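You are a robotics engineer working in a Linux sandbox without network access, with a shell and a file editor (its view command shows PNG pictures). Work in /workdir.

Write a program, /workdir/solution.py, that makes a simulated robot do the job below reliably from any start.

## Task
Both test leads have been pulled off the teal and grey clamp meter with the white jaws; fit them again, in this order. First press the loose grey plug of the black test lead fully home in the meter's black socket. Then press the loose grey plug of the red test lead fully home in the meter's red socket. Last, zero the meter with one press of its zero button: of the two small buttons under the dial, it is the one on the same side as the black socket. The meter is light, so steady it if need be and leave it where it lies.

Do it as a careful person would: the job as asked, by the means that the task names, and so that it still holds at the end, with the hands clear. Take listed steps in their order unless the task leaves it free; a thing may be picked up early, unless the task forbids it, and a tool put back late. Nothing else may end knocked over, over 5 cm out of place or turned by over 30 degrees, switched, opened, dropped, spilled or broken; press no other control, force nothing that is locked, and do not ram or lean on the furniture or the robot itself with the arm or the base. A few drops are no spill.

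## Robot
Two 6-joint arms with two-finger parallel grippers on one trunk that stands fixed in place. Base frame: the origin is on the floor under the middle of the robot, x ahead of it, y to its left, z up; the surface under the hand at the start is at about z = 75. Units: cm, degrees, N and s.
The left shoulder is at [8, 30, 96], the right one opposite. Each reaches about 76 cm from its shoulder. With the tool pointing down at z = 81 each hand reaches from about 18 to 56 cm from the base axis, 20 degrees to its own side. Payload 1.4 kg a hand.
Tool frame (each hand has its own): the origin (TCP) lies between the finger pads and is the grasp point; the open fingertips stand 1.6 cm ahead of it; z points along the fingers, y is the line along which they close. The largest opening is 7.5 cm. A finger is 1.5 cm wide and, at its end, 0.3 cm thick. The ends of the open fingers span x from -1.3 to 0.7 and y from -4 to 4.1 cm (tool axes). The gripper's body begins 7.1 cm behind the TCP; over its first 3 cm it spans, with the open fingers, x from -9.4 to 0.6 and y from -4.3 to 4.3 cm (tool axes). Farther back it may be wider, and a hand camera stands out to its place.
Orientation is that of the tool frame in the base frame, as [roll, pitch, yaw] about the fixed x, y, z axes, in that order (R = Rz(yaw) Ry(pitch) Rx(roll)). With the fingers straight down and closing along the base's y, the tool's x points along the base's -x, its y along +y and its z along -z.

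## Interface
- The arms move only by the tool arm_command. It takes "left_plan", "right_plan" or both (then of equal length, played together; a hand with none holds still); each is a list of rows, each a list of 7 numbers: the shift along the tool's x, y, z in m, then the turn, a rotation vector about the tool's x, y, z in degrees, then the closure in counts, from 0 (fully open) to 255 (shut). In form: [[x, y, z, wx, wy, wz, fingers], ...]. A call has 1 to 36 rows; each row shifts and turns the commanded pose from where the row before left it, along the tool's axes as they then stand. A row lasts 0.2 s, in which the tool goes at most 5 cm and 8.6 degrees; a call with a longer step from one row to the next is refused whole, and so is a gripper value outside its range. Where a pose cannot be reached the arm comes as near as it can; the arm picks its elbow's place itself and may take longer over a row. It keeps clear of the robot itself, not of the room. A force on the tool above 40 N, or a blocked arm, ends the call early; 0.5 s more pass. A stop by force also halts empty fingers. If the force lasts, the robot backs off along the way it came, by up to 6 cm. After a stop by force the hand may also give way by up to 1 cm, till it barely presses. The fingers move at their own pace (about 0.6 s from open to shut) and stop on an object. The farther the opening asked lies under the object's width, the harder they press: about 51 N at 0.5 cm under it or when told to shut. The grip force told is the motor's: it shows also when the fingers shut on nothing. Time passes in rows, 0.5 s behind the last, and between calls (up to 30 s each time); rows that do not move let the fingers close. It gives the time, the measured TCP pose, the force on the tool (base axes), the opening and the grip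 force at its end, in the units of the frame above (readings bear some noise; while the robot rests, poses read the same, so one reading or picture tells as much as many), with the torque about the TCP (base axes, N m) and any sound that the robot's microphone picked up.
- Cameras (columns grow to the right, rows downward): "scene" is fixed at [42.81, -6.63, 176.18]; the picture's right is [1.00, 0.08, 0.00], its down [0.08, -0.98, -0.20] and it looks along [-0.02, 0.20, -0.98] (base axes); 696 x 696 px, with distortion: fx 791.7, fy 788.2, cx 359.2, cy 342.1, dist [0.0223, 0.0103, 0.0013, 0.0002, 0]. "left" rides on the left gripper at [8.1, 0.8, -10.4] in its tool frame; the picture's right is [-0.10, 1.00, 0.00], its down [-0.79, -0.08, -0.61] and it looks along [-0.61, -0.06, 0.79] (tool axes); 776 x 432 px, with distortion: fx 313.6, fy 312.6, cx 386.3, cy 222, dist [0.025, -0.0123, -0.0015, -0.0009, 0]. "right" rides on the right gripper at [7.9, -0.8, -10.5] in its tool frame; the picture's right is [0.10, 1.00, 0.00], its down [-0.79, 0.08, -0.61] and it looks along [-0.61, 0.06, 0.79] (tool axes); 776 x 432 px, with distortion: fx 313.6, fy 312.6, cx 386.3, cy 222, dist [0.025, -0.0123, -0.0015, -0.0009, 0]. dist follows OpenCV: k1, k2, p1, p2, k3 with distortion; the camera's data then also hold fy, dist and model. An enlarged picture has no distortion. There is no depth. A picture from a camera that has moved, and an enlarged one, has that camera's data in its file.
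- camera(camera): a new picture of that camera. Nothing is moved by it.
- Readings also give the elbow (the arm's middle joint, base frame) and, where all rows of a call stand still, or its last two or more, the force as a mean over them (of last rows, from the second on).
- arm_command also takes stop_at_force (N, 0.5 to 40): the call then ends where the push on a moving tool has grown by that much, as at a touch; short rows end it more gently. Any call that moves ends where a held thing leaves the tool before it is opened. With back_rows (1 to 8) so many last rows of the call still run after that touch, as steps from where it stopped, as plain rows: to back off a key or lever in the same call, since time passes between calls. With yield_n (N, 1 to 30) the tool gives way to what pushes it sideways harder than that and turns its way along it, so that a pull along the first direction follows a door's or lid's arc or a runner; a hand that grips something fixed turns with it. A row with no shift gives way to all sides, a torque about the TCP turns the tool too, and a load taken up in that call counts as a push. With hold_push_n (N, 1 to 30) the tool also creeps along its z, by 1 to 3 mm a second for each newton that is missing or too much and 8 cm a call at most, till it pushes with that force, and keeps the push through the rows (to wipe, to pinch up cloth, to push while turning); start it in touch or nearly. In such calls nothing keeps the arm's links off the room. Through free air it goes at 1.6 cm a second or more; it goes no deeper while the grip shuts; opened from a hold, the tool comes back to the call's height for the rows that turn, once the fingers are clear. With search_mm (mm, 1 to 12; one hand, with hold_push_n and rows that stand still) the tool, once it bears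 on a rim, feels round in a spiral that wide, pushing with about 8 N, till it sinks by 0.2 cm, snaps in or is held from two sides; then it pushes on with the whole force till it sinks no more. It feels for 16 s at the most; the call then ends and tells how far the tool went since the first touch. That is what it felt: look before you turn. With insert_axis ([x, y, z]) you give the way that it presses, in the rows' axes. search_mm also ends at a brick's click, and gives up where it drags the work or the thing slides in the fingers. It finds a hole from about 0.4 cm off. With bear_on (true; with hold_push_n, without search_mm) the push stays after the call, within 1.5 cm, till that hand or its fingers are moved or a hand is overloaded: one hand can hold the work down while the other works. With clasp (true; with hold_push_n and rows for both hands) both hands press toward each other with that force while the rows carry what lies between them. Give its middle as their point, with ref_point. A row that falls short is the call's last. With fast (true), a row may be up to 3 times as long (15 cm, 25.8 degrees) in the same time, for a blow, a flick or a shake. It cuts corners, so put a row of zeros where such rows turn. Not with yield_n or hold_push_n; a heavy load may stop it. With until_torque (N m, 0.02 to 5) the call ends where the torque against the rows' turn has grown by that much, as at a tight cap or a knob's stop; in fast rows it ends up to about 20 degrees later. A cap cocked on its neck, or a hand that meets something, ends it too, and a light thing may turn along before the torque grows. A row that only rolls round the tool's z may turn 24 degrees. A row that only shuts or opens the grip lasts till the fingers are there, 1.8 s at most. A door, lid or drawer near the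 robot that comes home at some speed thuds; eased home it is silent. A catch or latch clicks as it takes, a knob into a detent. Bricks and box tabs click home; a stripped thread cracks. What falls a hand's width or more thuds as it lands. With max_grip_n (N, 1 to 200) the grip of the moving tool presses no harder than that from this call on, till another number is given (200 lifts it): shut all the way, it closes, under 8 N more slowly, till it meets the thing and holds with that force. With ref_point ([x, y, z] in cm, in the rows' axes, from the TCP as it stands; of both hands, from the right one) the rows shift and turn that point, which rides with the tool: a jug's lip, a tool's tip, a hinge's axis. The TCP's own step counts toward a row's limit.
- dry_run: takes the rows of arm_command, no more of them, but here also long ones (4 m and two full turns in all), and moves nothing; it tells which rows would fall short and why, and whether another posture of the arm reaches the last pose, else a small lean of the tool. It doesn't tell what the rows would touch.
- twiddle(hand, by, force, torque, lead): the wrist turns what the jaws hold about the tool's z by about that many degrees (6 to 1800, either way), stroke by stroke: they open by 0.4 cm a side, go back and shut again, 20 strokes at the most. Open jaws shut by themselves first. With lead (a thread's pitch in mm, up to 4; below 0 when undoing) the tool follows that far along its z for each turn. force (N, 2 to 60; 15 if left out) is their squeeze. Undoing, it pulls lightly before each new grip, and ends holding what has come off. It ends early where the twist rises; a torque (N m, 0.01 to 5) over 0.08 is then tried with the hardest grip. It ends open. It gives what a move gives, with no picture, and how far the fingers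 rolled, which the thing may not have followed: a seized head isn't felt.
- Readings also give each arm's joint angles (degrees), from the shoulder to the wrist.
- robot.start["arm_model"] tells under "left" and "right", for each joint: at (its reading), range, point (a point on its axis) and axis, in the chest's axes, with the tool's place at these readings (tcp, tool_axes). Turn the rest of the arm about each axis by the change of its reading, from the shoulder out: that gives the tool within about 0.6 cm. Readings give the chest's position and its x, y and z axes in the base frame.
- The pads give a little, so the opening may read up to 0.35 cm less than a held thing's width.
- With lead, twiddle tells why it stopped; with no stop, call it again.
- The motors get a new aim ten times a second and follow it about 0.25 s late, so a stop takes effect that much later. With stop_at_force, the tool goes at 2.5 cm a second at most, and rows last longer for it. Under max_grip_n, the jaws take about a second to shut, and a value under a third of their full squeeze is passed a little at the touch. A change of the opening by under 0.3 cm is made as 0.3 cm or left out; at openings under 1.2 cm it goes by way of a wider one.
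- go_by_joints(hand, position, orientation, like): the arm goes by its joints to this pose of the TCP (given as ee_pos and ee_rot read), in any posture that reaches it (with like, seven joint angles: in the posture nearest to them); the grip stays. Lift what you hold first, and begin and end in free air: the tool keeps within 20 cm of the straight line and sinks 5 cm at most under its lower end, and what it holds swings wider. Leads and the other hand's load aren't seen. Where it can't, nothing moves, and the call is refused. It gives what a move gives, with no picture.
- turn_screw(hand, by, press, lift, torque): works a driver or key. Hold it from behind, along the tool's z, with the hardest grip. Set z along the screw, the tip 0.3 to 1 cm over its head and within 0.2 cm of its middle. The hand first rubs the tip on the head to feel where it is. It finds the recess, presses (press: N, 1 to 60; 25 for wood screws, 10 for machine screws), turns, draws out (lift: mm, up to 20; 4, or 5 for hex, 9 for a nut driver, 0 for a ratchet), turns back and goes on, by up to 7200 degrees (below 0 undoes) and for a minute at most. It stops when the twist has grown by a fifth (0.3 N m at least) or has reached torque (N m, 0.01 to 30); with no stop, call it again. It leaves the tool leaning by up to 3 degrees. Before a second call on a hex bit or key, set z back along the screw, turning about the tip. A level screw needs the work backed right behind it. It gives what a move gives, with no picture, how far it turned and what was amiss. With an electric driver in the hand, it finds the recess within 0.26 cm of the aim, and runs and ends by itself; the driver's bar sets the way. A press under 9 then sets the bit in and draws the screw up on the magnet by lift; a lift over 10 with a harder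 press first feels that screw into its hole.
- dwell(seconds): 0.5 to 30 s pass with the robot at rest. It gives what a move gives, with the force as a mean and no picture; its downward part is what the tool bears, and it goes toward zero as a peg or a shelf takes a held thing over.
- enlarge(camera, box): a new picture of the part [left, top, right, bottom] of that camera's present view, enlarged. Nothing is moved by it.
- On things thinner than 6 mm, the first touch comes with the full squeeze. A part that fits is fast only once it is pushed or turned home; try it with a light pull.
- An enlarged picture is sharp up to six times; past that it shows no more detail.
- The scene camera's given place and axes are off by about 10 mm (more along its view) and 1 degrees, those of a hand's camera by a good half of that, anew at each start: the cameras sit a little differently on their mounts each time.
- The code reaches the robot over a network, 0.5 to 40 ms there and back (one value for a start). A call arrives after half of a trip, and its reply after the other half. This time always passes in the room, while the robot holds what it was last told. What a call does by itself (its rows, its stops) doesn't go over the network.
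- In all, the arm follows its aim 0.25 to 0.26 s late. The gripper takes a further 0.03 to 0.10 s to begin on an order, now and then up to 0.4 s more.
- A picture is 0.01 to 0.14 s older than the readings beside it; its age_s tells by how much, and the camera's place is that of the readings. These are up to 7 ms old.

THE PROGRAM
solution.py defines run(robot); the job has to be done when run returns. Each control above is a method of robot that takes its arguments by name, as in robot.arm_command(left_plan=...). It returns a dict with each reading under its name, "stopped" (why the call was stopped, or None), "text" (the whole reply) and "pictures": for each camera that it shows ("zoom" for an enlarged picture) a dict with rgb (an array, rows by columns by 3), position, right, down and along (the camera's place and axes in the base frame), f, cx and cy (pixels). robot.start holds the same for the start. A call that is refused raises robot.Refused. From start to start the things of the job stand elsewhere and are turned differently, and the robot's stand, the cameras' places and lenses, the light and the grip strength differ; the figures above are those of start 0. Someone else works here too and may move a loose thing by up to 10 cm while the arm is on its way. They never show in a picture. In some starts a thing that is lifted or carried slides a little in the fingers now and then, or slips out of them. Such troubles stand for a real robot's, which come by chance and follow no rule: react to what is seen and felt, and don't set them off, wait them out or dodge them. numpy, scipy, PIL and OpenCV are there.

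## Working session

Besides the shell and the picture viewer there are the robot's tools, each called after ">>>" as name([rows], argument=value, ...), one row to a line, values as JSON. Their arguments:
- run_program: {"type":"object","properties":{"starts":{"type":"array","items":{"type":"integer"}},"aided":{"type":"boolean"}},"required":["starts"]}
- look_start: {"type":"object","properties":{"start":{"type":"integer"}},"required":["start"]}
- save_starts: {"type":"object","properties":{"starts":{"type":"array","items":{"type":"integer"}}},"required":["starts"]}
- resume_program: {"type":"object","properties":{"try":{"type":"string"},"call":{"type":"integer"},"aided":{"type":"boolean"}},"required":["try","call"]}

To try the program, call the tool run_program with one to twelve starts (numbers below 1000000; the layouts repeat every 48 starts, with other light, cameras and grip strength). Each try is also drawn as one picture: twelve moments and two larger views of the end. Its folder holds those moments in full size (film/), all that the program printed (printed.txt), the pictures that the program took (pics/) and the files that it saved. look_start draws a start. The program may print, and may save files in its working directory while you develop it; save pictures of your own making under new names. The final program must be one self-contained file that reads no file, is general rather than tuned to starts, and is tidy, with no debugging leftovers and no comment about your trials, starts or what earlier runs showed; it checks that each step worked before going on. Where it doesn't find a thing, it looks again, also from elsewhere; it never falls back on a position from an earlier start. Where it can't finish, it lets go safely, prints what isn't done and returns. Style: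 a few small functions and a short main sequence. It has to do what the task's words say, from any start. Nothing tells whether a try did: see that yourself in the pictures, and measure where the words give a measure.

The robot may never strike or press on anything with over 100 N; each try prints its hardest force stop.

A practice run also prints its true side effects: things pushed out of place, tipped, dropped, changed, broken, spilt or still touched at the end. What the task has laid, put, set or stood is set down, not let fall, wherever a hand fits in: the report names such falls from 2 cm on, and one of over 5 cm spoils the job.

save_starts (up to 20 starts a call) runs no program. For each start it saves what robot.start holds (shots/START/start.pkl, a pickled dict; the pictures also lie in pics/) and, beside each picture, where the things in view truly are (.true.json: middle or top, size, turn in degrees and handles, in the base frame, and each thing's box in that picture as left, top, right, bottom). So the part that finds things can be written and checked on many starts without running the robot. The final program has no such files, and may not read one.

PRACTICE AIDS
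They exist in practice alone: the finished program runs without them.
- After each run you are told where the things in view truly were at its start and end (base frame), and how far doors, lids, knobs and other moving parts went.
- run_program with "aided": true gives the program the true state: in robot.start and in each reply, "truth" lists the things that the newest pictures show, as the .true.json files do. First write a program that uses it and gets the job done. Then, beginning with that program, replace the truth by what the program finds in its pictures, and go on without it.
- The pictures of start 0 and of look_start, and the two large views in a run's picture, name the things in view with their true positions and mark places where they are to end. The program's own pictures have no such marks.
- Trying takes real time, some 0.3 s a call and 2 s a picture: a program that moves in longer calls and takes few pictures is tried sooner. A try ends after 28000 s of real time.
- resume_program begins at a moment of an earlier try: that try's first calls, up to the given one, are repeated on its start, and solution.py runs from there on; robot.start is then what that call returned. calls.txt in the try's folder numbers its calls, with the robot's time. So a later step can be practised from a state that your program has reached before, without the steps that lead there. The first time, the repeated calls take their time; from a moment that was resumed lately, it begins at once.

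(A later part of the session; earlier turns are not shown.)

>>> run_program(starts=[348,349,350,351,352,353,354,355,356,357,358,359])

```text
start 348: the program ran to its end; ended at 228 s after 144 calls; force stops 0; side effects: none; picture: runs/046_start348/film.png
truly, at the start (base frame, cm): black meter plug middle [30.9, 14.9, 75.8], turned 151.0 degrees; clamp meter middle [50.8, 8.7, 76.5], turned -10.0 degrees; red meter plug middle [40.3, -9.4, 75.7], turned -149.0 degrees; meter zero button middle [48.5, 2.6, 78.1], slid to -0.0 (shut 0.0, open 0.1); circuit board middle [43.6, -31.6, 78.6], turned 177.0 degrees; board holder middle [43.6, -31.6, 77.9], turned 177.0 degrees; probe station middle [42.8, -35.5, 76.4], turned 176.0 degrees; needle point three middle [44.6, -38.0, 78.8], turned to 0.2 degrees (shut 0.0, open -6.0); needle point two middle [45.9, -38.2, 78.8], turned to 0.2 degrees (shut 0.0, open -6.0); probe needle four middle [42.2, -40.4, 78.9], slid to 0.0 (shut 0.0, open 1.2); needle post six middle [39.5, -40.5, 78.7], turned to 0.0 degrees (shut 0.0, open 25.0); needle post seven middle [38.1, -40.4, 78.7], turned to 0.0 degrees (shut 0.0, open 25.0); red hook-up wire middle [46.8, -23.6, 78.3]; needle post five middle [40.9, -40.5, 78.7], turned to 0.0 degrees (shut 0.0, open 25.0); blue hook-up wire middle [46.3, -23.4, 78.1]; needle point one middle [46.9, -38.2, 78.8], turned to 0.2 degrees (shut 0.0, open -6.0)
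truly, at the end (base frame, cm): black meter plug middle [47.0, 0.1, 79.7], turned 121.0 degrees; clamp meter middle [50.7, 9.0, 76.5], turned -10.0 degrees; red meter plug middle [50.1, -2.9, 79.0], turned -67.0 degrees; meter zero button middle [48.6, 2.8, 78.1], slid to -0.0 (shut 0.0, open 0.1); probe needle seven middle [36.8, -44.1, 78.9], slid to 0.0 (shut 0.0, open 1.2); probe needle six middle [38.3, -44.5, 79.0], slid to 0.0 (shut 0.0, open 1.2); probe needle five middle [39.2, -44.4, 78.9], slid to 0.0 (shut 0.0, open 1.2); needle post seven middle [38.1, -40.4, 78.7], turned to 0.0 degrees (shut 0.0, open 25.0); needle post six middle [39.5, -40.5, 78.7], turned to 0.0 degrees (shut 0.0, open 25.0); needle post five middle [40.9, -40.5, 78.7], turned to 0.0 degrees (shut 0.0, open 25.0); probe needle three middle [42.0, -45.6, 79.0], slid to 0.0 (shut 0.0, open 0.4); probe needle four middle [42.2, -40.4, 78.9], slid to 0.0 (shut 0.0, open 1.2); test lead clip middle [43.6, -46.4, 79.7], turned 176.0 degrees; needle post four middle [42.4, -40.7, 78.7], turned to 0.0 degrees (shut 0.0, open 25.0); probe needle two middle [43.8, -45.6, 79.0], slid to 0.0 (shut 0.0, open 0.4); red test lead middle [35.2, -57.5, 75.9]
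truly, parts that move: meter zero button slides from 0 (shut) to 1 (open) mm: -0 at the start, -0 to 0.8 on the way, -0 at the end; needle point three turns from 0 (shut) to -6 (open) degrees: 0.2 at the start, 0.2 to 0.2 on the way, 0.2 at the end; needle point two turns from 0 (shut) to -6 (open) degrees: 0.2 at the start, 0.2 to 0.2 on the way, 0.2 at the end; probe needle four slides from 0 (shut) to 12 (open) mm: 0 at the start, 0 to 0 on the way, 0 at the end; needle post six turns from 0 (shut) to 25 (open) degrees: 0 at the start, 0 to 0 on the way, 0 at the end; needle post seven turns from 0 (shut) to 25 (open) degrees: 0 at the start, 0 to 0 on the way, 0 at the end; needle post five turns from 0 (shut) to 25 (open) degrees: 0 at the start, 0 to 0 on the way, 0 at the end; needle point one turns from 0 (shut) to -6 (open) degrees: 0.2 at the start, 0.2 to 0.2 on the way, 0.2 at the end

start 349: the program ran to its end; ended at 920 s after 540 calls; force stops 0; side effects: none; picture: runs/046_start349/film.png
truly, at the start (base frame, cm): black meter plug middle [36.6, 13.2, 76.3], turned -11.0 degrees; clamp meter middle [52.1, 18.0, 76.7], turned -1.0 degrees; red meter plug middle [37.3, 2.3, 75.5], turned 37.0 degrees; meter zero button middle [50.9, 11.6, 78.5], slid to -0.0 (shut 0.0, open 0.1); needle post seven middle [43.1, -35.4, 78.7], turned to 0.0 degrees (shut 0.0, open 25.0); needle post six middle [44.5, -35.5, 78.7], turned to 0.0 degrees (shut 0.0, open 25.0); needle post five middle [45.9, -35.5, 78.7], turned to 0.0 degrees (shut 0.0, open 25.0); probe needle four middle [47.2, -35.4, 78.9], slid to 0.0 (shut 0.0, open 1.2); probe needle seven middle [41.8, -39.1, 78.9], slid to 0.0 (shut 0.0, open 1.2); needle post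 four middle [47.4, -35.7, 78.7], turned to 0.0 degrees (shut 0.0, open 25.0); probe needle six middle [43.3, -39.5, 79.0], slid to 0.0 (shut 0.0, open 1.2); probe station middle [47.8, -30.5, 76.4], turned 176.0 degrees; circuit board middle [48.6, -26.6, 78.6], turned 177.0 degrees; probe needle five middle [44.2, -39.4, 78.9], slid to 0.0 (shut 0.0, open 1.2); needle point three middle [49.6, -33.0, 78.8], turned to 0.2 degrees (shut 0.0, open -6.0); board holder middle [48.6, -26.6, 77.9], turned 177.0 degrees
truly, at the end (base frame, cm): black meter plug middle [50.2, 7.7, 79.7], turned 154.0 degrees; clamp meter middle [52.8, 17.5, 76.5], turned -1.0 degrees; red meter plug middle [55.5, 7.6, 79.0], turned 28.0 degrees; meter zero button middle [51.5, 11.1, 78.1], slid to -0.0 (shut 0.0, open 0.1); probe needle seven middle [41.8, -39.1, 78.9], slid to 0.0 (shut 0.0, open 1.2); probe needle six middle [43.3, -39.5, 79.0], slid to 0.0 (shut 0.0, open 1.2); probe needle five middle [44.2, -39.4, 78.9], slid to 0.0 (shut 0.0, open 1.2); red test lead middle [40.2, -52.5, 75.9]; needle post seven middle [43.1, -35.4, 78.7], turned to 0.0 degrees (shut 0.0, open 25.0); needle post six middle [44.5, -35.5, 78.7], turned to 0.0 degrees (shut 0.0, open 25.0); probe needle three middle [47.0, -40.6, 79.0], slid to 0.0 (shut 0.0, open 0.4); needle post five middle [45.9, -35.5, 78.7], turned to 0.0 degrees (shut 0.0, open 25.0); test lead clip middle [48.6, -41.4, 79.7], turned 176.0 degrees; probe needle four middle [47.2, -35.4, 78.9], slid to 0.0 (shut 0.0, open 1.2); crocodile clip lever middle [46.7, -44.0, 75.7], turned to -0.0 degrees (shut 0.0, open 20.0); probe needle two middle [48.8, -40.6, 79.0], slid to 0.0 (shut 0.0, open 0.4)
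truly, parts that move: meter zero button slides from 0 (shut) to 1 (open) mm: -0 at the start, -0 to -0 on the way, -0 at the end; needle post seven turns from 0 (shut) to 25 (open) degrees: 0 at the start, 0 to 0 on the way, 0 at the end; needle post six turns from 0 (shut) to 25 (open) degrees: 0 at the start, 0 to 0 on the way, 0 at the end; needle post five turns from 0 (shut) to 25 (open) degrees: 0 at the start, 0 to 0 on the way, 0 at the end; probe needle four slides from 0 (shut) to 12 (open) mm: 0 at the start, 0 to 0 on the way, 0 at the end; probe needle seven slides from 0 (shut) to 12 (open) mm: 0 at the start, 0 to 0 on the way, 0 at the end; needle post four turns from 0 (shut) to 25 (open) degrees: 0 at the start, 0 to 0 on the way, 0 at the end; probe needle six slides from 0 (shut) to 12 (open) mm: 0 at the start, 0 to 0 on the way, 0 at the end
Lifting the plug again: a pose is out of reach.
Starting this step again: the socket is out of reach with this grasp.
Starting this step again: the fingers did not shut on the plug alone.
Starting this step again: the fingers did not shut on the plug alone.
Starting this step again: the fingers did not shut on the plug alone.
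Lifting the plug again: it does not snap home.
Lifting the plug again: it does not snap home.
Lifting the plug again: it does not snap home.
Starting this step again: the plug is not in yet.
Not done: zero the meter.

start 350: the program ran to its end; ended at 217 s after 155 calls; force stops 0; side effects: none; picture: runs/046_start350/film.png
truly, at the start (base frame, cm): black meter plug middle [43.4, 7.2, 76.4], turned 19.0 degrees; clamp meter middle [32.5, -6.5, 76.5], turned 97.0 degrees; red meter plug middle [26.9, -17.3, 75.8], turned -13.0 degrees; meter zero button middle [39.0, -6.9, 78.1], slid to -0.0 (shut 0.0, open 0.1); circuit board middle [38.6, -31.6, 78.6], turned 177.0 degrees; board holder middle [38.6, -31.6, 77.9], turned 177.0 degrees; red hook-up wire middle [41.8, -23.5, 78.4]; needle point three middle [39.6, -38.0, 78.8], turned to 0.2 degrees (shut 0.0, open -6.0); black hook-up wire middle [42.0, -23.6, 78.1]; blue hook-up wire middle [41.3, -23.3, 78.2]; needle point two middle [40.9, -38.2, 78.8], turned to 0.2 degrees (shut 0.0, open -6.0); probe station middle [37.8, -35.5, 76.4], turned 176.0 degrees; needle point one middle [41.9, -38.2, 78.8], turned to 0.2 degrees (shut 0.0, open -6.0); orange hook-up wire middle [42.5, -23.8, 77.8]; teal hook-up wire middle [42.8, -23.9, 77.6]; probe needle four middle [37.2, -40.4, 78.9], slid to 0.0 (shut 0.0, open 1.2)
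truly, at the end (base frame, cm): black meter plug middle [43.8, -6.3, 79.7], turned -19.0 degrees; clamp meter middle [32.4, -6.6, 76.5], turned 96.0 degrees; red meter plug middle [42.5, -2.5, 79.0], turned 107.0 degrees; meter zero button middle [39.0, -6.9, 78.1], slid to -0.0 (shut 0.0, open 0.1); probe needle seven middle [31.8, -44.1, 78.9], slid to 0.0 (shut 0.0, open 1.2); probe needle six middle [33.3, -44.5, 79.0], slid to 0.0 (shut 0.0, open 1.2); probe needle five middle [34.2, -44.4, 78.9], slid to 0.0 (shut 0.0, open 1.2); needle post seven middle [33.1, -40.4, 78.7], turned to 0.0 degrees (shut 0.0, open 25.0); needle post six middle [34.5, -40.5, 78.7], turned to 0.0 degrees (shut 0.0, open 25.0); probe needle three middle [37.0, -45.6, 79.0], slid to -0.0 (shut 0.0, open 0.4); needle post five middle [35.9, -40.5, 78.7], turned to 0.0 degrees (shut 0.0, open 25.0); test lead clip middle [38.6, -46.4, 79.7], turned 176.0 degrees; probe needle four middle [37.2, -40.4, 78.9], slid to 0.0 (shut 0.0, open 1.2); needle post four middle [37.4, -40.7, 78.7], turned to 0.0 degrees (shut 0.0, open 25.0); probe needle two middle [38.8, -45.6, 79.0], slid to 0.01 (shut 0.0, open 0.4); needle post three middle [38.9, -40.8, 78.7], turned to -0.0 degrees (shut 0.0, open 25.0)
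truly, parts that move: meter zero button slides from 0 (shut) to 1 (open) mm: -0 at the start, -0 to 1 on the way, -0 at the end; needle point three turns from 0 (shut) to -6 (open) degrees: 0.2 at the start, 0.2 to 0.2 on the way, 0.2 at the end; needle point two turns from 0 (shut) to -6 (open) degrees: 0.2 at the start, 0.2 to 0.2 on the way, 0.2 at the end; needle point one turns from 0 (shut) to -6 (open) degrees: 0.2 at the start, 0.2 to 0.2 on the way, 0.2 at the end; probe needle four slides from 0 (shut) to 12 (open) mm: 0 at the start, 0 to 0 on the way, 0 at the end; clamp jaw trigger turns from 0 (shut) to 18 (open) degrees: -0 at the start, -0 to -0 on the way, -0 at the end; meter dial turns from 0 (shut) to 105 (open) degrees: 35 at the start, 35 to 35 on the way, 35 at the end; ribbon cable turns from 0 (shut) to 80 (open) degrees: -0 at the start, -0 to -0 on the way, -0 at the end

start 351: the program ran to its end; ended at 315 s after 178 calls; force stops 0; side effects: none; picture: runs/046_start351/film.png
truly, at the start (base frame, cm): black meter plug middle [43.5, 16.4, 76.4], turned -140.0 degrees; clamp meter middle [71.6, -6.6, 76.8], turned -91.0 degrees; red meter plug middle [47.4, 2.3, 75.8], turned -2.0 degrees; meter zero button middle [65.1, -5.3, 78.3], slid to -0.0 (shut 0.0, open 0.1); circuit board middle [48.6, -31.6, 78.6], turned 177.0 degrees; board holder middle [48.6, -31.6, 77.9], turned 177.0 degrees; needle post seven middle [43.1, -40.4, 78.7], turned to 0.0 degrees (shut 0.0, open 25.0); needle post six middle [44.5, -40.5, 78.7], turned to 0.0 degrees (shut 0.0, open 25.0); probe station middle [47.8, -35.5, 76.4], turned 176.0 degrees; red test probe middle [43.1, -23.0, 75.6], turned -87.0 degrees; needle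 post five middle [45.9, -40.5, 78.7], turned to 0.0 degrees (shut 0.0, open 25.0); probe needle four middle [47.2, -40.4, 78.9], slid to 0.0 (shut 0.0, open 1.2); needle point three middle [49.6, -38.0, 78.8], turned to 0.2 degrees (shut 0.0, open -6.0); needle post four middle [47.4, -40.7, 78.7], turned to 0.0 degrees (shut 0.0, open 25.0); black test probe middle [46.0, -21.7, 75.6], turned -85.0 degrees; probe needle seven middle [41.8, -44.1, 78.9], slid to 0.0 (shut 0.0, open 1.2)
truly, at the end (base frame, cm): black meter plug middle [59.9, -5.5, 79.8], turned 161.0 degrees; clamp meter middle [71.3, -6.5, 76.8], turned -89.0 degrees; red meter plug middle [62.2, -6.1, 79.2], turned 87.0 degrees; meter zero button middle [64.8, -5.4, 78.3], slid to -0.0 (shut 0.0, open 0.1); probe needle seven middle [41.8, -44.1, 78.9], slid to 0.0 (shut 0.0, open 1.2); probe needle six middle [43.3, -44.5, 79.0], slid to 0.0 (shut 0.0, open 1.2); needle post seven middle [43.1, -40.4, 78.7], turned to 0.0 degrees (shut 0.0, open 25.0); probe needle five middle [44.2, -44.4, 78.9], slid to 0.0 (shut 0.0, open 1.2); needle post six middle [44.5, -40.5, 78.7], turned to 0.0 degrees (shut 0.0, open 25.0); needle post five middle [45.9, -40.5, 78.7], turned to 0.0 degrees (shut 0.0, open 25.0); probe needle three middle [47.0, -45.6, 79.0], slid to 0.0 (shut 0.0, open 0.4); red test lead middle [40.2, -57.5, 75.9]; probe needle four middle [47.2, -40.4, 78.9], slid to 0.0 (shut 0.0, open 1.2); needle post four middle [47.4, -40.7, 78.7], turned to 0.0 degrees (shut 0.0, open 25.0); test lead clip middle [48.6, -46.4, 79.7], turned 176.0 degrees; probe needle two middle [48.8, -45.6, 79.0], slid to 0.0 (shut 0.0, open 0.4)
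truly, parts that move: meter zero button slides from 0 (shut) to 1 (open) mm: -0 at the start, -0 to 0.7 on the way, -0 at the end; needle post seven turns from 0 (shut) to 25 (open) degrees: 0 at the start, 0 to 0 on the way, 0 at the end; needle post six turns from 0 (shut) to 25 (open) degrees: 0 at the start, 0 to 0 on the way, 0 at the end; needle post five turns from 0 (shut) to 25 (open) degrees: 0 at the start, 0 to 0 on the way, 0 at the end; probe needle four slides from 0 (shut) to 12 (open) mm: 0 at the start, 0 to 0 on the way, 0 at the end; needle point three turns from 0 (shut) to -6 (open) degrees: 0.2 at the start, 0.2 to 0.2 on the way, 0.2 at the end; needle post four turns from 0 (shut) to 25 (open) degrees: 0 at the start, 0 to 0 on the way, 0 at the end; probe needle seven slides from 0 (shut) to 12 (open) mm: 0 at the start, 0 to 0 on the way, 0 at the end

start 352: the program ran to its end; ended at 908 s after 268 calls; force stops 0; side effects: none; picture: runs/046_start352/film.png
truly, at the start (base frame, cm): black meter plug middle [27.9, 15.4, 74.2], turned 29.0 degrees; clamp meter middle [43.9, 8.5, 76.5], turned 92.0 degrees; red meter plug middle [34.3, -15.9, 75.8], turned -136.0 degrees; meter zero button middle [50.3, 7.5, 78.1], slid to -0.0 (shut 0.0, open 0.1); circuit board middle [43.6, -31.6, 78.6], turned 177.0 degrees; board holder middle [43.6, -31.6, 77.9], turned 177.0 degrees; probe station middle [42.8, -35.5, 76.4], turned 176.0 degrees; needle point three middle [44.6, -38.0, 78.8], turned to 0.2 degrees (shut 0.0, open -6.0); red hook-up wire middle [46.8, -23.6, 78.3]; blue hook-up wire middle [46.3, -23.4, 78.1]; needle point two middle [45.9, -38.2, 78.8], turned to 0.2 degrees (shut 0.0, open -6.0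); black hook-up wire middle [47.0, -23.6, 78.0]; probe needle four middle [42.2, -40.4, 78.9], slid to 0.0 (shut 0.0, open 1.2); needle post seven middle [38.1, -40.4, 78.7], turned to 0.0 degrees (shut 0.0, open 25.0); needle post six middle [39.5, -40.5, 78.7], turned to 0.0 degrees (shut 0.0, open 25.0); needle post five middle [40.9, -40.5, 78.7], turned to 0.0 degrees (shut 0.0, open 25.0)
truly, at the end (base frame, cm): black meter plug middle [27.9, 15.4, 74.2], turned 29.0 degrees; clamp meter middle [43.9, 8.5, 76.5], turned 92.0 degrees; red meter plug middle [34.3, -15.9, 75.8], turned -136.0 degrees; meter zero button middle [50.3, 7.5, 78.1], slid to -0.0 (shut 0.0, open 0.1); probe needle seven middle [36.8, -44.1, 78.9], slid to 0.0 (shut 0.0, open 1.2); probe needle six middle [38.3, -44.5, 79.0], slid to 0.0 (shut 0.0, open 1.2); needle post seven middle [38.1, -40.4, 78.7], turned to 0.0 degrees (shut 0.0, open 25.0); probe needle five middle [39.2, -44.4, 78.9], slid to 0.0 (shut 0.0, open 1.2); needle post six middle [39.5, -40.5, 78.7], turned to 0.0 degrees (shut 0.0, open 25.0); needle post five middle [40.9, -40.5, 78.7], turned to 0.0 degrees (shut 0.0, open 25.0); probe needle three middle [42.0, -45.6, 79.0], slid to 0.0 (shut 0.0, open 0.4); probe needle four middle [42.2, -40.4, 78.9], slid to 0.0 (shut 0.0, open 1.2); test lead clip middle [43.6, -46.4, 79.7], turned 176.0 degrees; needle post four middle [42.4, -40.7, 78.7], turned to 0.0 degrees (shut 0.0, open 25.0); probe needle two middle [43.8, -45.6, 79.0], slid to 0.01 (shut 0.0, open 0.4); red test lead middle [35.2, -57.5, 75.9]
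truly, parts that move: meter zero button slides from 0 (shut) to 1 (open) mm: -0 at the start, -0 to -0 on the way, -0 at the end; needle point three turns from 0 (shut) to -6 (open) degrees: 0.2 at the start, 0.2 to 0.2 on the way, 0.2 at the end; needle point two turns from 0 (shut) to -6 (open) degrees: 0.2 at the start, 0.2 to 0.2 on the way, 0.2 at the end; probe needle four slides from 0 (shut) to 12 (open) mm: 0 at the start, 0 to 0 on the way, 0 at the end; needle post seven turns from 0 (shut) to 25 (open) degrees: 0 at the start, 0 to 0 on the way, 0 at the end; needle post six turns from 0 (shut) to 25 (open) degrees: 0 at the start, 0 to 0 on the way, 0 at the end; needle post five turns from 0 (shut) to 25 (open) degrees: 0 at the start, 0 to 0 on the way, 0 at the end; ribbon cable turns from 0 (shut) to 80 (open) degrees: -0 at the start, -0.4 to -0 on the way, -0.4 at the end
Starting this step again: the plug is not where it was.
Starting this step again: the plug is not where it was.
Starting this step again: the plug is not where it was.
Starting this step again: the plug is not where it was.
Starting this step again: the fingers did not shut on the plug alone.
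Starting this step again: the plug is not where it was.
Not done: fit the black plug, fit the red plug, zero the meter.

start 353: the program ran to its end; ended at 1093 s after 491 calls; force stops 2, the hardest at 46 N; side effects: none; picture: runs/046_start353/film.png
truly, at the start (base frame, cm): black meter plug middle [30.6, -7.8, 76.4], turned -19.0 degrees; clamp meter middle [59.0, -9.5, 76.7], turned -108.0 degrees; red meter plug middle [40.6, -12.1, 75.6], turned 60.0 degrees; meter zero button middle [53.3, -6.5, 78.4], slid to -0.0 (shut 0.0, open 0.1); blue hook-up wire middle [46.3, -28.4, 78.1]; red hook-up wire middle [46.8, -28.6, 78.3]; circuit board middle [43.6, -36.6, 78.6], turned 177.0 degrees; black hook-up wire middle [47.0, -28.6, 78.0]; board holder middle [43.6, -36.6, 77.9], turned 177.0 degrees; red test probe middle [38.1, -28.0, 75.6], turned -87.0 degrees; orange hook-up wire middle [47.5, -28.8, 77.7]; black test probe middle [41.0, -26.7, 75.6], turned -85.0 degrees; teal hook-up wire middle [47.8, -28.9, 77.4]; probe station middle [42.8, -40.5, 76.4], turned 176.0 degrees; needle point three middle [44.6, -43.0, 78.8], turned to 0.2 degrees (shut 0.0, open -6.0); ribbon cable middle [52.2, -27.6, 77.0], turned to 0.2 degrees (shut 0.0, open 80.0)
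truly, at the end (base frame, cm): black meter plug middle [51.0, -5.7, 79.7], turned -18.0 degrees; clamp meter middle [58.6, -10.3, 76.5], turned -111.0 degrees; red meter plug middle [43.4, -19.7, 75.9], turned -39.0 degrees; meter zero button middle [52.9, -7.0, 78.1], slid to -0.0 (shut 0.0, open 0.1); probe needle seven middle [36.8, -49.1, 78.9], slid to 0.0 (shut 0.0, open 1.2); needle post seven middle [38.1, -45.4, 78.7], turned to 0.0 degrees (shut 0.0, open 25.0); probe needle six middle [38.3, -49.5, 79.0], slid to 0.0 (shut 0.0, open 1.2); probe needle five middle [39.2, -49.4, 78.9], slid to 0.0 (shut 0.0, open 1.2); needle post six middle [39.5, -45.5, 78.7], turned to 0.0 degrees (shut 0.0, open 25.0); needle post five middle [40.9, -45.5, 78.7], turned to 0.0 degrees (shut 0.0, open 25.0); probe needle four middle [42.2, -45.4, 78.9], slid to 0.0 (shut 0.0, open 1.2); needle post four middle [42.4, -45.7, 78.7], turned to 0.0 degrees (shut 0.0, open 25.0); probe needle three middle [42.0, -50.6, 79.0], slid to 0.0 (shut 0.0, open 0.4); test lead clip middle [43.6, -51.4, 79.7], turned 176.0 degrees; needle post three middle [43.9, -45.8, 78.7], turned to 0.0 degrees (shut 0.0, open 25.0); probe needle two middle [43.8, -50.6, 79.0], slid to 0.0 (shut 0.0, open 0.4)
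truly, parts that move: meter zero button slides from 0 (shut) to 1 (open) mm: -0 at the start, -0 to -0 on the way, -0 at the end; needle point three turns from 0 (shut) to -6 (open) degrees: 0.2 at the start, 0.2 to 0.2 on the way, 0.2 at the end; ribbon cable turns from 0 (shut) to 80 (open) degrees: 0.2 at the start, -0.1 to 0.2 on the way, -0.1 at the end; probe needle seven slides from 0 (shut) to 12 (open) mm: 0 at the start, 0 to 0 on the way, 0 at the end; needle post seven turns from 0 (shut) to 25 (open) degrees: 0 at the start, 0 to 0 on the way, 0 at the end; probe needle six slides from 0 (shut) to 12 (open) mm: 0 at the start, 0 to 0 on the way, 0 at the end; probe needle five slides from 0 (shut) to 12 (open) mm: 0 at the start, 0 to 0 on the way, 0 at the end; needle post six turns from 0 (shut) to 25 (open) degrees: 0 at the start, 0 to 0 on the way, 0 at the end
Starting this step again: the right arm has stopped in row 1 (right hand): the force on the tool passed its limit at 40 N (the readings are from after the stop); the commanded pose is now the measured one.
Starting this step again: the right arm has stopped in row 1 (right hand): the force on the tool passed its limit at 46 N (the readings are from after the stop); the commanded pose is now the measured one.
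Starting this step again: the plug is not where it was.
Starting this step again: the plug is not where it was.
Lifting the plug again: it does not snap home.
Lifting the plug again: it does not snap home.
Lifting the plug again: it does not snap home.
Starting this step again: the plug is not in yet.
Not done: fit the red plug, zero the meter.

start 354: the program ran to its end; ended at 356 s after 207 calls; force stops 0; side effects: none; picture: runs/046_start354/film.png
truly, at the start (base frame, cm): black meter plug middle [29.8, 5.2, 75.6], turned 136.0 degrees; clamp meter middle [45.1, 17.4, 76.5], turned 78.0 degrees; red meter plug middle [37.7, -13.1, 75.8], turned -136.0 degrees; meter zero button middle [51.2, 15.0, 78.1], slid to -0.0 (shut 0.0, open 0.1); circuit board middle [43.6, -31.6, 78.6], turned 177.0 degrees; board holder middle [43.6, -31.6, 77.9], turned 177.0 degrees; probe station middle [42.8, -35.5, 76.4], turned 176.0 degrees; needle point three middle [44.6, -38.0, 78.8], turned to 0.2 degrees (shut 0.0, open -6.0); red hook-up wire middle [46.8, -23.6, 78.3]; blue hook-up wire middle [46.3, -23.4, 78.1]; black hook-up wire middle [47.0, -23.6, 78.0]; needle point two middle [45.9, -38.2, 78.8], turned to 0.2 degrees (shut 0.0, open -6.0); probe needle four middle [42.2, -40.4, 78.9], slid to 0.0 (shut 0.0, open 1.2); needle post six middle [39.5, -40.5, 78.7], turned to 0.0 degrees (shut 0.0, open 25.0); needle post seven middle [38.1, -40.4, 78.7], turned to 0.0 degrees (shut 0.0, open 25.0); orange hook-up wire middle [47.5, -23.8, 77.7]
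truly, at the end (base frame, cm): black meter plug middle [54.5, 13.0, 79.7], turned -116.0 degrees; clamp meter middle [45.1, 17.4, 76.5], turned 78.0 degrees; red meter plug middle [55.0, 18.3, 79.0], turned 118.0 degrees; meter zero button middle [51.1, 15.0, 78.1], slid to -0.0 (shut 0.0, open 0.1); probe needle seven middle [36.8, -44.1, 78.9], slid to 0.0 (shut 0.0, open 1.2); probe needle six middle [38.3, -44.5, 79.0], slid to 0.0 (shut 0.0, open 1.2); needle post seven middle [38.1, -40.4, 78.7], turned to 0.0 degrees (shut 0.0, open 25.0); probe needle five middle [39.2, -44.4, 78.9], slid to 0.0 (shut 0.0, open 1.2); needle post six middle [39.5, -40.5, 78.7], turned to 0.0 degrees (shut 0.0, open 25.0); needle post five middle [40.9, -40.5, 78.7], turned to 0.0 degrees (shut 0.0, open 25.0); probe needle three middle [42.0, -45.6, 79.0], slid to 0.0 (shut 0.0, open 0.4); probe needle four middle [42.2, -40.4, 78.9], slid to 0.0 (shut 0.0, open 1.2); needle post four middle [42.4, -40.7, 78.7], turned to 0.0 degrees (shut 0.0, open 25.0); test lead clip middle [43.6, -46.4, 79.7], turned 176.0 degrees; probe needle two middle [43.8, -45.6, 79.0], slid to 0.0 (shut 0.0, open 0.4); needle post three middle [43.9, -40.8, 78.7], turned to 0.0 degrees (shut 0.0, open 25.0)
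truly, parts that move: meter zero button slides from 0 (shut) to 1 (open) mm: -0 at the start, -0 to 0.7 on the way, -0 at the end; needle point three turns from 0 (shut) to -6 (open) degrees: 0.2 at the start, 0.2 to 0.2 on the way, 0.2 at the end; needle point two turns from 0 (shut) to -6 (open) degrees: 0.2 at the start, 0.2 to 0.2 on the way, 0.2 at the end; probe needle four slides from 0 (shut) to 12 (open) mm: 0 at the start, 0 to 0 on the way, 0 at the end; needle post six turns from 0 (shut) to 25 (open) degrees: 0 at the start, 0 to 0 on the way, 0 at the end; needle post seven turns from 0 (shut) to 25 (open) degrees: 0 at the start, 0 to 0 on the way, 0 at the end; needle post five turns from 0 (shut) to 25 (open) degrees: 0 at the start, 0 to 0 on the way, 0 at the end; ribbon cable turns from 0 (shut) to 80 (open) degrees: -0 at the start, -0 to -0 on the way, -0 at the end
Starting this step again: the plug has to be put down and taken anew.

start 355: the program ran to its end; ended at 811 s after 453 calls; force stops 0; side effects: none; picture: runs/046_start355/film.png
truly, at the start (base frame, cm): black meter plug middle [29.7, 5.1, 75.6], turned -158.0 degrees; clamp meter middle [60.0, 0.4, 76.5], turned -91.0 degrees; red meter plug middle [41.7, -10.9, 75.6], turned 80.0 degrees; meter zero button middle [53.6, 1.6, 78.1], slid to -0.0 (shut 0.0, open 0.1); circuit board middle [43.6, -31.6, 78.6], turned 177.0 degrees; board holder middle [43.6, -31.6, 77.9], turned 177.0 degrees; probe station middle [42.8, -35.5, 76.4], turned 176.0 degrees; needle point three middle [44.6, -38.0, 78.8], turned to 0.2 degrees (shut 0.0, open -6.0); needle point two middle [45.9, -38.2, 78.8], turned to 0.2 degrees (shut 0.0, open -6.0); probe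 needle four middle [42.2, -40.4, 78.9], slid to 0.0 (shut 0.0, open 1.2); needle post six middle [39.5, -40.5, 78.7], turned to 0.0 degrees (shut 0.0, open 25.0); needle post seven middle [38.1, -40.4, 78.7], turned to 0.0 degrees (shut 0.0, open 25.0); red hook-up wire middle [46.8, -23.6, 78.3]; needle post five middle [40.9, -40.5, 78.7], turned to 0.0 degrees (shut 0.0, open 25.0); blue hook-up wire middle [46.3, -23.4, 78.1]; needle point one middle [46.9, -38.2, 78.8], turned to 0.2 degrees (shut 0.0, open -6.0)
truly, at the end (base frame, cm): black meter plug middle [50.4, 2.7, 79.7], turned 63.0 degrees; clamp meter middle [60.2, 0.3, 76.5], turned -90.0 degrees; red meter plug middle [48.4, -0.9, 79.0], turned -152.0 degrees; meter zero button middle [53.8, 1.4, 78.1], slid to -0.0 (shut 0.0, open 0.1); probe needle seven middle [36.8, -44.1, 78.9], slid to 0.0 (shut 0.0, open 1.2); probe needle six middle [38.3, -44.5, 79.0], slid to 0.0 (shut 0.0, open 1.2); needle post seven middle [38.1, -40.4, 78.7], turned to 0.0 degrees (shut 0.0, open 25.0); probe needle five middle [39.2, -44.4, 78.9], slid to 0.0 (shut 0.0, open 1.2); needle post six middle [39.5, -40.5, 78.7], turned to 0.0 degrees (shut 0.0, open 25.0); needle post five middle [40.9, -40.5, 78.7], turned to 0.0 degrees (shut 0.0, open 25.0); probe needle three middle [42.0, -45.6, 79.0], slid to 0.0 (shut 0.0, open 0.4); probe needle four middle [42.2, -40.4, 78.9], slid to 0.0 (shut 0.0, open 1.2); needle post four middle [42.4, -40.7, 78.7], turned to 0.0 degrees (shut 0.0, open 25.0); test lead clip middle [43.6, -46.4, 79.7], turned 176.0 degrees; probe needle two middle [43.8, -45.6, 79.0], slid to 0.0 (shut 0.0, open 0.4); red test lead middle [35.2, -57.5, 75.9]
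truly, parts that move: meter zero button slides from 0 (shut) to 1 (open) mm: -0 at the start, -0 to 0.8 on the way, -0 at the end; needle point three turns from 0 (shut) to -6 (open) degrees: 0.2 at the start, 0.2 to 0.2 on the way, 0.2 at the end; needle point two turns from 0 (shut) to -6 (open) degrees: 0.2 at the start, 0.2 to 0.2 on the way, 0.2 at the end; probe needle four slides from 0 (shut) to 12 (open) mm: 0 at the start, 0 to 0 on the way, 0 at the end; needle post six turns from 0 (shut) to 25 (open) degrees: 0 at the start, 0 to 0 on the way, 0 at the end; needle post seven turns from 0 (shut) to 25 (open) degrees: 0 at the start, 0 to 0 on the way, 0 at the end; needle post five turns from 0 (shut) to 25 (open) degrees: 0 at the start, 0 to 0 on the way, 0 at the end; needle point one turns from 0 (shut) to -6 (open) degrees: 0.2 at the start, 0.2 to 0.2 on the way, 0.2 at the end
Lifting the plug again: it does not snap home.
Lifting the plug again: it does not snap home.
Lifting the plug again: it does not snap home.
Starting this step again: the plug is not in yet.
Starting this step again: the fingers did not shut on the plug alone.

start 356: the program ran to its end; ended at 655 s after 456 calls; force stops 0; side effects: none; picture: runs/046_start356/film.png
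truly, at the start (base frame, cm): black meter plug middle [42.1, 2.8, 75.9], turned 59.0 degrees; clamp meter middle [70.5, -11.0, 76.5], turned -110.0 degrees; red meter plug middle [46.5, -5.4, 75.6], turned -18.0 degrees; meter zero button middle [64.9, -7.7, 78.1], slid to -0.0 (shut 0.0, open 0.1); red hook-up wire middle [46.8, -28.6, 78.3]; blue hook-up wire middle [46.3, -28.4, 78.0]; circuit board middle [43.6, -36.6, 78.6], turned 177.0 degrees; black hook-up wire middle [47.0, -28.6, 78.0]; board holder middle [43.6, -36.6, 77.9], turned 177.0 degrees; red test probe middle [38.1, -28.0, 75.6], turned -87.0 degrees; orange hook-up wire middle [47.5, -28.8, 77.7]; black test probe middle [41.0, -26.7, 75.6], turned -85.0 degrees; teal hook-up wire middle [47.8, -28.9, 77.4]; probe station middle [42.8, -40.5, 76.4], turned 176.0 degrees; needle point three middle [44.6, -43.0, 78.8], turned to 0.2 degrees (shut 0.0, open -6.0); ribbon cable middle [52.2, -27.6, 77.0], turned to 0.3 degrees (shut 0.0, open 80.0)
truly, at the end (base frame, cm): black meter plug middle [61.5, -5.2, 79.7], turned 38.0 degrees; clamp meter middle [69.9, -10.7, 76.5], turned -110.0 degrees; red meter plug middle [61.6, -7.5, 79.0], turned 61.0 degrees; meter zero button middle [64.2, -7.5, 78.1], slid to -0.0 (shut 0.0, open 0.1); probe needle seven middle [36.8, -49.1, 78.9], slid to 0.0 (shut 0.0, open 1.2); needle post seven middle [38.1, -45.4, 78.7], turned to 0.0 degrees (shut 0.0, open 25.0); probe needle six middle [38.3, -49.5, 79.0], slid to 0.0 (shut 0.0, open 1.2); needle post six middle [39.5, -45.5, 78.7], turned to 0.0 degrees (shut 0.0, open 25.0); probe needle five middle [39.2, -49.4, 78.9], slid to 0.0 (shut 0.0, open 1.2); needle post five middle [40.9, -45.5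, 78.7], turned to 0.0 degrees (shut 0.0, open 25.0); probe needle four middle [42.2, -45.4, 78.9], slid to 0.0 (shut 0.0, open 1.2); needle post four middle [42.4, -45.7, 78.7], turned to 0.0 degrees (shut 0.0, open 25.0); probe needle three middle [42.0, -50.6, 79.0], slid to 0.0 (shut 0.0, open 0.4); test lead clip middle [43.6, -51.4, 79.7], turned 176.0 degrees; needle post three middle [43.9, -45.8, 78.7], turned to 0.0 degrees (shut 0.0, open 25.0); probe needle two middle [43.8, -50.6, 79.0], slid to 0.0 (shut 0.0, open 0.4)
truly, parts that move: meter zero button slides from 0 (shut) to 1 (open) mm: -0 at the start, -0 to 1 on the way, -0 at the end; needle point three turns from 0 (shut) to -6 (open) degrees: 0.2 at the start, 0.2 to 0.2 on the way, 0.2 at the end; ribbon cable turns from 0 (shut) to 80 (open) degrees: 0.3 at the start, -0.3 to 0.3 on the way, -0.3 at the end; probe needle seven slides from 0 (shut) to 12 (open) mm: 0 at the start, 0 to 0 on the way, 0 at the end; needle post seven turns from 0 (shut) to 25 (open) degrees: 0 at the start, 0 to 0 on the way, 0 at the end; probe needle six slides from 0 (shut) to 12 (open) mm: 0 at the start, 0 to 0 on the way, 0 at the end; needle post six turns from 0 (shut) to 25 (open) degrees: 0 at the start, 0 to 0 on the way, 0 at the end; probe needle five slides from 0 (shut) to 12 (open) mm: 0 at the start, 0 to 0 on the way, 0 at the end
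Lifting the plug again: it does not snap home.
Lifting the plug again: it does not snap home.
Lifting the plug again: it does not snap home.
Starting this step again: the plug is not in yet.

start 357: the program ran to its end; ended at 252 s after 157 calls; force stops 0; side effects: none; picture: runs/046_start357/film.png
truly, at the start (base frame, cm): black meter plug middle [44.4, 7.2, 75.9], turned 46.0 degrees; clamp meter middle [53.4, 18.5, 76.5], turned -1.0 degrees; red meter plug middle [45.7, -12.7, 75.6], turned -20.0 degrees; meter zero button middle [52.2, 12.1, 78.1], slid to -0.0 (shut 0.0, open 0.1); circuit board middle [43.6, -31.6, 78.6], turned 177.0 degrees; board holder middle [43.6, -31.6, 77.9], turned 177.0 degrees; probe station middle [42.8, -35.5, 76.4], turned 176.0 degrees; needle point three middle [44.6, -38.0, 78.8], turned to 0.2 degrees (shut 0.0, open -6.0); needle post seven middle [38.1, -40.4, 78.7], turned to 0.0 degrees (shut 0.0, open 25.0); needle point two middle [45.9, -38.2, 78.8], turned to 0.2 degrees (shut 0.0, open -6.0); needle post six middle [39.5, -40.5, 78.7], turned to 0.0 degrees (shut 0.0, open 25.0); probe needle four middle [42.2, -40.4, 78.9], slid to 0.0 (shut 0.0, open 1.2); needle post five middle [40.9, -40.5, 78.7], turned to 0.0 degrees (shut 0.0, open 25.0); red hook-up wire middle [46.8, -23.6, 78.3]; blue hook-up wire middle [46.3, -23.4, 78.1]; needle post four middle [42.4, -40.7, 78.7], turned to 0.0 degrees (shut 0.0, open 25.0)
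truly, at the end (base frame, cm): black meter plug middle [50.8, 8.7, 79.7], turned 154.0 degrees; clamp meter middle [53.4, 18.5, 76.5], turned -1.0 degrees; red meter plug middle [54.4, 6.7, 79.0], turned -63.0 degrees; meter zero button middle [52.2, 12.1, 78.1], slid to -0.0 (shut 0.0, open 0.1); probe needle seven middle [36.8, -44.1, 78.9], slid to 0.0 (shut 0.0, open 1.2); probe needle six middle [38.3, -44.5, 79.0], slid to 0.0 (shut 0.0, open 1.2); probe needle five middle [39.2, -44.4, 78.9], slid to 0.0 (shut 0.0, open 1.2); needle post seven middle [38.1, -40.4, 78.7], turned to 0.0 degrees (shut 0.0, open 25.0); needle post six middle [39.5, -40.5, 78.7], turned to 0.0 degrees (shut 0.0, open 25.0); probe needle three middle [42.0, -45.6, 79.0], slid to 0.0 (shut 0.0, open 0.4); needle post five middle [40.9, -40.5, 78.7], turned to 0.0 degrees (shut 0.0, open 25.0); test lead clip middle [43.6, -46.4, 79.7], turned 176.0 degrees; probe needle four middle [42.2, -40.4, 78.9], slid to 0.0 (shut 0.0, open 1.2); red test lead middle [35.2, -57.5, 75.9]; needle post four middle [42.4, -40.7, 78.7], turned to 0.0 degrees (shut 0.0, open 25.0); probe needle two middle [43.8, -45.6, 79.0], slid to 0.0 (shut 0.0, open 0.4)
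truly, parts that move: meter zero button slides from 0 (shut) to 1 (open) mm: -0 at the start, -0 to 1 on the way, -0 at the end; needle point three turns from 0 (shut) to -6 (open) degrees: 0.2 at the start, 0.2 to 0.2 on the way, 0.2 at the end; needle post seven turns from 0 (shut) to 25 (open) degrees: 0 at the start, 0 to 0 on the way, 0 at the end; needle point two turns from 0 (shut) to -6 (open) degrees: 0.2 at the start, 0.2 to 0.2 on the way, 0.2 at the end; needle post six turns from 0 (shut) to 25 (open) degrees: 0 at the start, 0 to 0 on the way, 0 at the end; probe needle four slides from 0 (shut) to 12 (open) mm: 0 at the start, 0 to 0 on the way, 0 at the end; needle post five turns from 0 (shut) to 25 (open) degrees: 0 at the start, 0 to 0 on the way, 0 at the end; needle post four turns from 0 (shut) to 25 (open) degrees: 0 at the start, 0 to 0 on the way, 0 at the end

start 358: the program ran to its end; ended at 229 s after 156 calls; force stops 0; side effects: none; picture: runs/046_start358/film.png
truly, at the start (base frame, cm): black meter plug middle [28.8, 22.1, 76.3], turned 158.0 degrees; clamp meter middle [43.0, 15.6, 76.7], turned -21.0 degrees; red meter plug middle [43.6, -4.6, 75.6], turned 76.0 degrees; meter zero button middle [39.6, 10.0, 78.5], slid to -0.0 (shut 0.0, open 0.1); needle point three middle [39.6, -33.0, 78.8], turned to 0.2 degrees (shut 0.0, open -6.0); needle point two middle [40.9, -33.2, 78.8], turned to 0.2 degrees (shut 0.0, open -6.0); needle point one middle [41.9, -33.2, 78.8], turned to 0.2 degrees (shut 0.0, open -6.0); circuit board middle [38.6, -26.6, 78.6], turned 177.0 degrees; probe needle four middle [37.2, -35.4, 78.9], slid to 0.0 (shut 0.0, open 1.2); needle post three middle [38.9, -35.8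, 78.7], turned to 0.0 degrees (shut 0.0, open 25.0); board holder middle [38.6, -26.6, 77.9], turned 177.0 degrees; needle post four middle [37.4, -35.7, 78.7], turned to 0.0 degrees (shut 0.0, open 25.0); needle post two middle [40.4, -36.0, 78.7], turned to 0.1 degrees (shut 0.0, open 25.0); probe station middle [37.8, -30.5, 76.4], turned 176.0 degrees; needle post five middle [35.9, -35.5, 78.7], turned to 0.0 degrees (shut 0.0, open 25.0); needle post one middle [41.8, -36.2, 78.7], turned to 0.0 degrees (shut 0.0, open 9.0)
truly, at the end (base frame, cm): black meter plug middle [37.0, 6.5, 80.2], turned 168.0 degrees; clamp meter middle [43.1, 15.4, 76.7], turned -23.0 degrees; red meter plug middle [41.5, 4.4, 79.6], turned -25.0 degrees; meter zero button middle [39.6, 9.9, 78.5], slid to -0.0 (shut 0.0, open 0.1); probe needle seven middle [31.8, -39.1, 78.9], slid to 0.0 (shut 0.0, open 1.2); probe needle six middle [33.3, -39.5, 79.0], slid to 0.0 (shut 0.0, open 1.2); probe needle five middle [34.2, -39.4, 78.9], slid to 0.0 (shut 0.0, open 1.2); probe needle three middle [37.0, -40.6, 79.0], slid to 0.0 (shut 0.0, open 0.4); needle post seven middle [33.1, -35.4, 78.7], turned to 0.0 degrees (shut 0.0, open 25.0); red test lead middle [30.2, -52.5, 75.9]; test lead clip middle [38.6, -41.4, 79.7], turned 176.0 degrees; needle post six middle [34.5, -35.5, 78.7], turned to 0.0 degrees (shut 0.0, open 25.0); probe needle two middle [38.8, -40.6, 79.0], slid to 0.0 (shut 0.0, open 0.4); needle post five middle [35.9, -35.5, 78.7], turned to 0.0 degrees (shut 0.0, open 25.0); crocodile clip lever middle [36.7, -44.0, 75.7], turned to -0.0 degrees (shut 0.0, open 20.0); probe needle four middle [37.2, -35.4, 78.9], slid to 0.0 (shut 0.0, open 1.2)
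truly, parts that move: meter zero button slides from 0 (shut) to 1 (open) mm: -0 at the start, -0 to 0.8 on the way, -0 at the end; needle point three turns from 0 (shut) to -6 (open) degrees: 0.2 at the start, 0.2 to 0.2 on the way, 0.2 at the end; needle point two turns from 0 (shut) to -6 (open) degrees: 0.2 at the start, 0.2 to 0.2 on the way, 0.2 at the end; needle point one turns from 0 (shut) to -6 (open) degrees: 0.2 at the start, 0.2 to 0.2 on the way, 0.2 at the end; probe needle four slides from 0 (shut) to 12 (open) mm: 0 at the start, 0 to 0 on the way, 0 at the end; needle post three turns from 0 (shut) to 25 (open) degrees: 0 at the start, 0 to 0 on the way, 0 at the end; needle post four turns from 0 (shut) to 25 (open) degrees: 0 at the start, 0 to 0 on the way, 0 at the end; needle post two turns from 0 (shut) to 25 (open) degrees: 0.1 at the start, 0.1 to 0.1 on the way, 0.1 at the end

start 359: the program ran to its end; ended at 294 s after 174 calls; force stops 0; side effects: none; picture: runs/046_start359/film.png
truly, at the start (base frame, cm): black meter plug middle [40.1, -0.7, 76.2], turned -162.0 degrees; clamp meter middle [38.7, 8.6, 76.5], turned 76.0 degrees; red meter plug middle [43.8, -7.5, 75.7], turned 145.0 degrees; meter zero button middle [44.7, 6.0, 78.1], slid to -0.0 (shut 0.0, open 0.1); circuit board middle [38.6, -31.6, 78.6], turned 177.0 degrees; board holder middle [38.6, -31.6, 77.9], turned 177.0 degrees; red hook-up wire middle [41.8, -23.6, 78.3]; blue hook-up wire middle [41.3, -23.4, 78.1]; black hook-up wire middle [42.0, -23.6, 78.0]; orange hook-up wire middle [42.5, -23.8, 77.7]; needle point three middle [39.6, -38.0, 78.8], turned to 0.2 degrees (shut 0.0, open -6.0); needle point two middle [40.9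, -38.2, 78.8], turned to 0.2 degrees (shut 0.0, open -6.0); probe station middle [37.8, -35.5, 76.4], turned 176.0 degrees; teal hook-up wire middle [42.8, -23.9, 77.4]; needle point one middle [41.9, -38.2, 78.8], turned to 0.2 degrees (shut 0.0, open -6.0); channel one scope probe middle [47.8, -36.4, 78.6], turned 176.0 degrees
truly, at the end (base frame, cm): black meter plug middle [47.6, 3.8, 79.7], turned -124.0 degrees; clamp meter middle [38.6, 8.8, 76.5], turned 74.0 degrees; red meter plug middle [50.3, 6.9, 79.0], turned 17.0 degrees; meter zero button middle [44.5, 6.0, 78.1], slid to -0.0 (shut 0.0, open 0.1); probe needle seven middle [31.8, -44.1, 78.9], slid to 0.0 (shut 0.0, open 1.2); probe needle six middle [33.3, -44.5, 79.0], slid to 0.0 (shut 0.0, open 1.2); probe needle five middle [34.2, -44.4, 78.9], slid to 0.0 (shut 0.0, open 1.2); needle post seven middle [33.1, -40.4, 78.7], turned to 0.0 degrees (shut 0.0, open 25.0); needle post six middle [34.5, -40.5, 78.7], turned to 0.0 degrees (shut 0.0, open 25.0); probe needle three middle [37.0, -45.6, 79.0], slid to 0.0 (shut 0.0, open 0.4); needle post five middle [35.9, -40.5, 78.7], turned to 0.0 degrees (shut 0.0, open 25.0); test lead clip middle [38.6, -46.4, 79.7], turned 176.0 degrees; probe needle four middle [37.2, -40.4, 78.9], slid to 0.0 (shut 0.0, open 1.2); needle post four middle [37.4, -40.7, 78.7], turned to 0.0 degrees (shut 0.0, open 25.0); probe needle two middle [38.8, -45.6, 79.0], slid to 0.0 (shut 0.0, open 0.4); needle post three middle [38.9, -40.8, 78.7], turned to 0.0 degrees (shut 0.0, open 25.0)
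truly, parts that move: meter zero button slides from 0 (shut) to 1 (open) mm: -0 at the start, -0 to 0.8 on the way, -0 at the end; needle point three turns from 0 (shut) to -6 (open) degrees: 0.2 at the start, 0.2 to 0.2 on the way, 0.2 at the end; needle point two turns from 0 (shut) to -6 (open) degrees: 0.2 at the start, 0.2 to 0.2 on the way, 0.2 at the end; needle point one turns from 0 (shut) to -6 (open) degrees: 0.2 at the start, 0.2 to 0.2 on the way, 0.2 at the end; ribbon cable turns from 0 (shut) to 80 (open) degrees: -0 at the start, -0 to -0 on the way, -0 at the end; ribbon cable turns from 0 (shut) to 80 (open) degrees: -0.1 at the start, -0.1 to -0.1 on the way, -0.1 at the end; ribbon cable turns from 0 (shut) to 80 (open) degrees: 0.1 at the start, 0.1 to 0.1 on the way, 0.1 at the end; clamp jaw trigger turns from 0 (shut) to 18 (open) degrees: -0 at the start, -0 to 1.6 on the way, -0 at the end
```

```bash
cd /workdir; cmp solution.py /tmp/final_046.py && echo same; grep -n "PATIENCE" -n solution.py; sed -n '/^def run(/,$p' solution.py
```

```text
same
1488:ROUNDS, PATIENCE, SEARCHES = 30, 900, 2  # no step is begun after so many attempts, seconds or vain searches
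1750:        if bench.link.time > PATIENCE or bench.vain_searches == SEARCHES:
def run(robot):
    bench = Bench(robot)
    for _ in range(ROUNDS):
        try:
            bench.survey()
            todo = [step for _, step in still_to_do(bench) if step is not put_back or bench.hauls < 5]
            if not todo:
                break
            todo[0](bench)
        except Trouble as trouble:
            print(f"Starting this step again: {trouble}.")
            bench.failed += bench.trying.items()
        bench.trying = {}
        let_go(bench)
        if bench.link.time > PATIENCE or bench.vain_searches == SEARCHES:
            break
    if still_to_do(bench):
        print("Not done: " + ", ".join(name for name, _ in still_to_do(bench)) + ".")
    if bench.link.clicks > 1:
        print(f"Not as asked: the meter has clicked {bench.link.clicks} times rather than once.")
```

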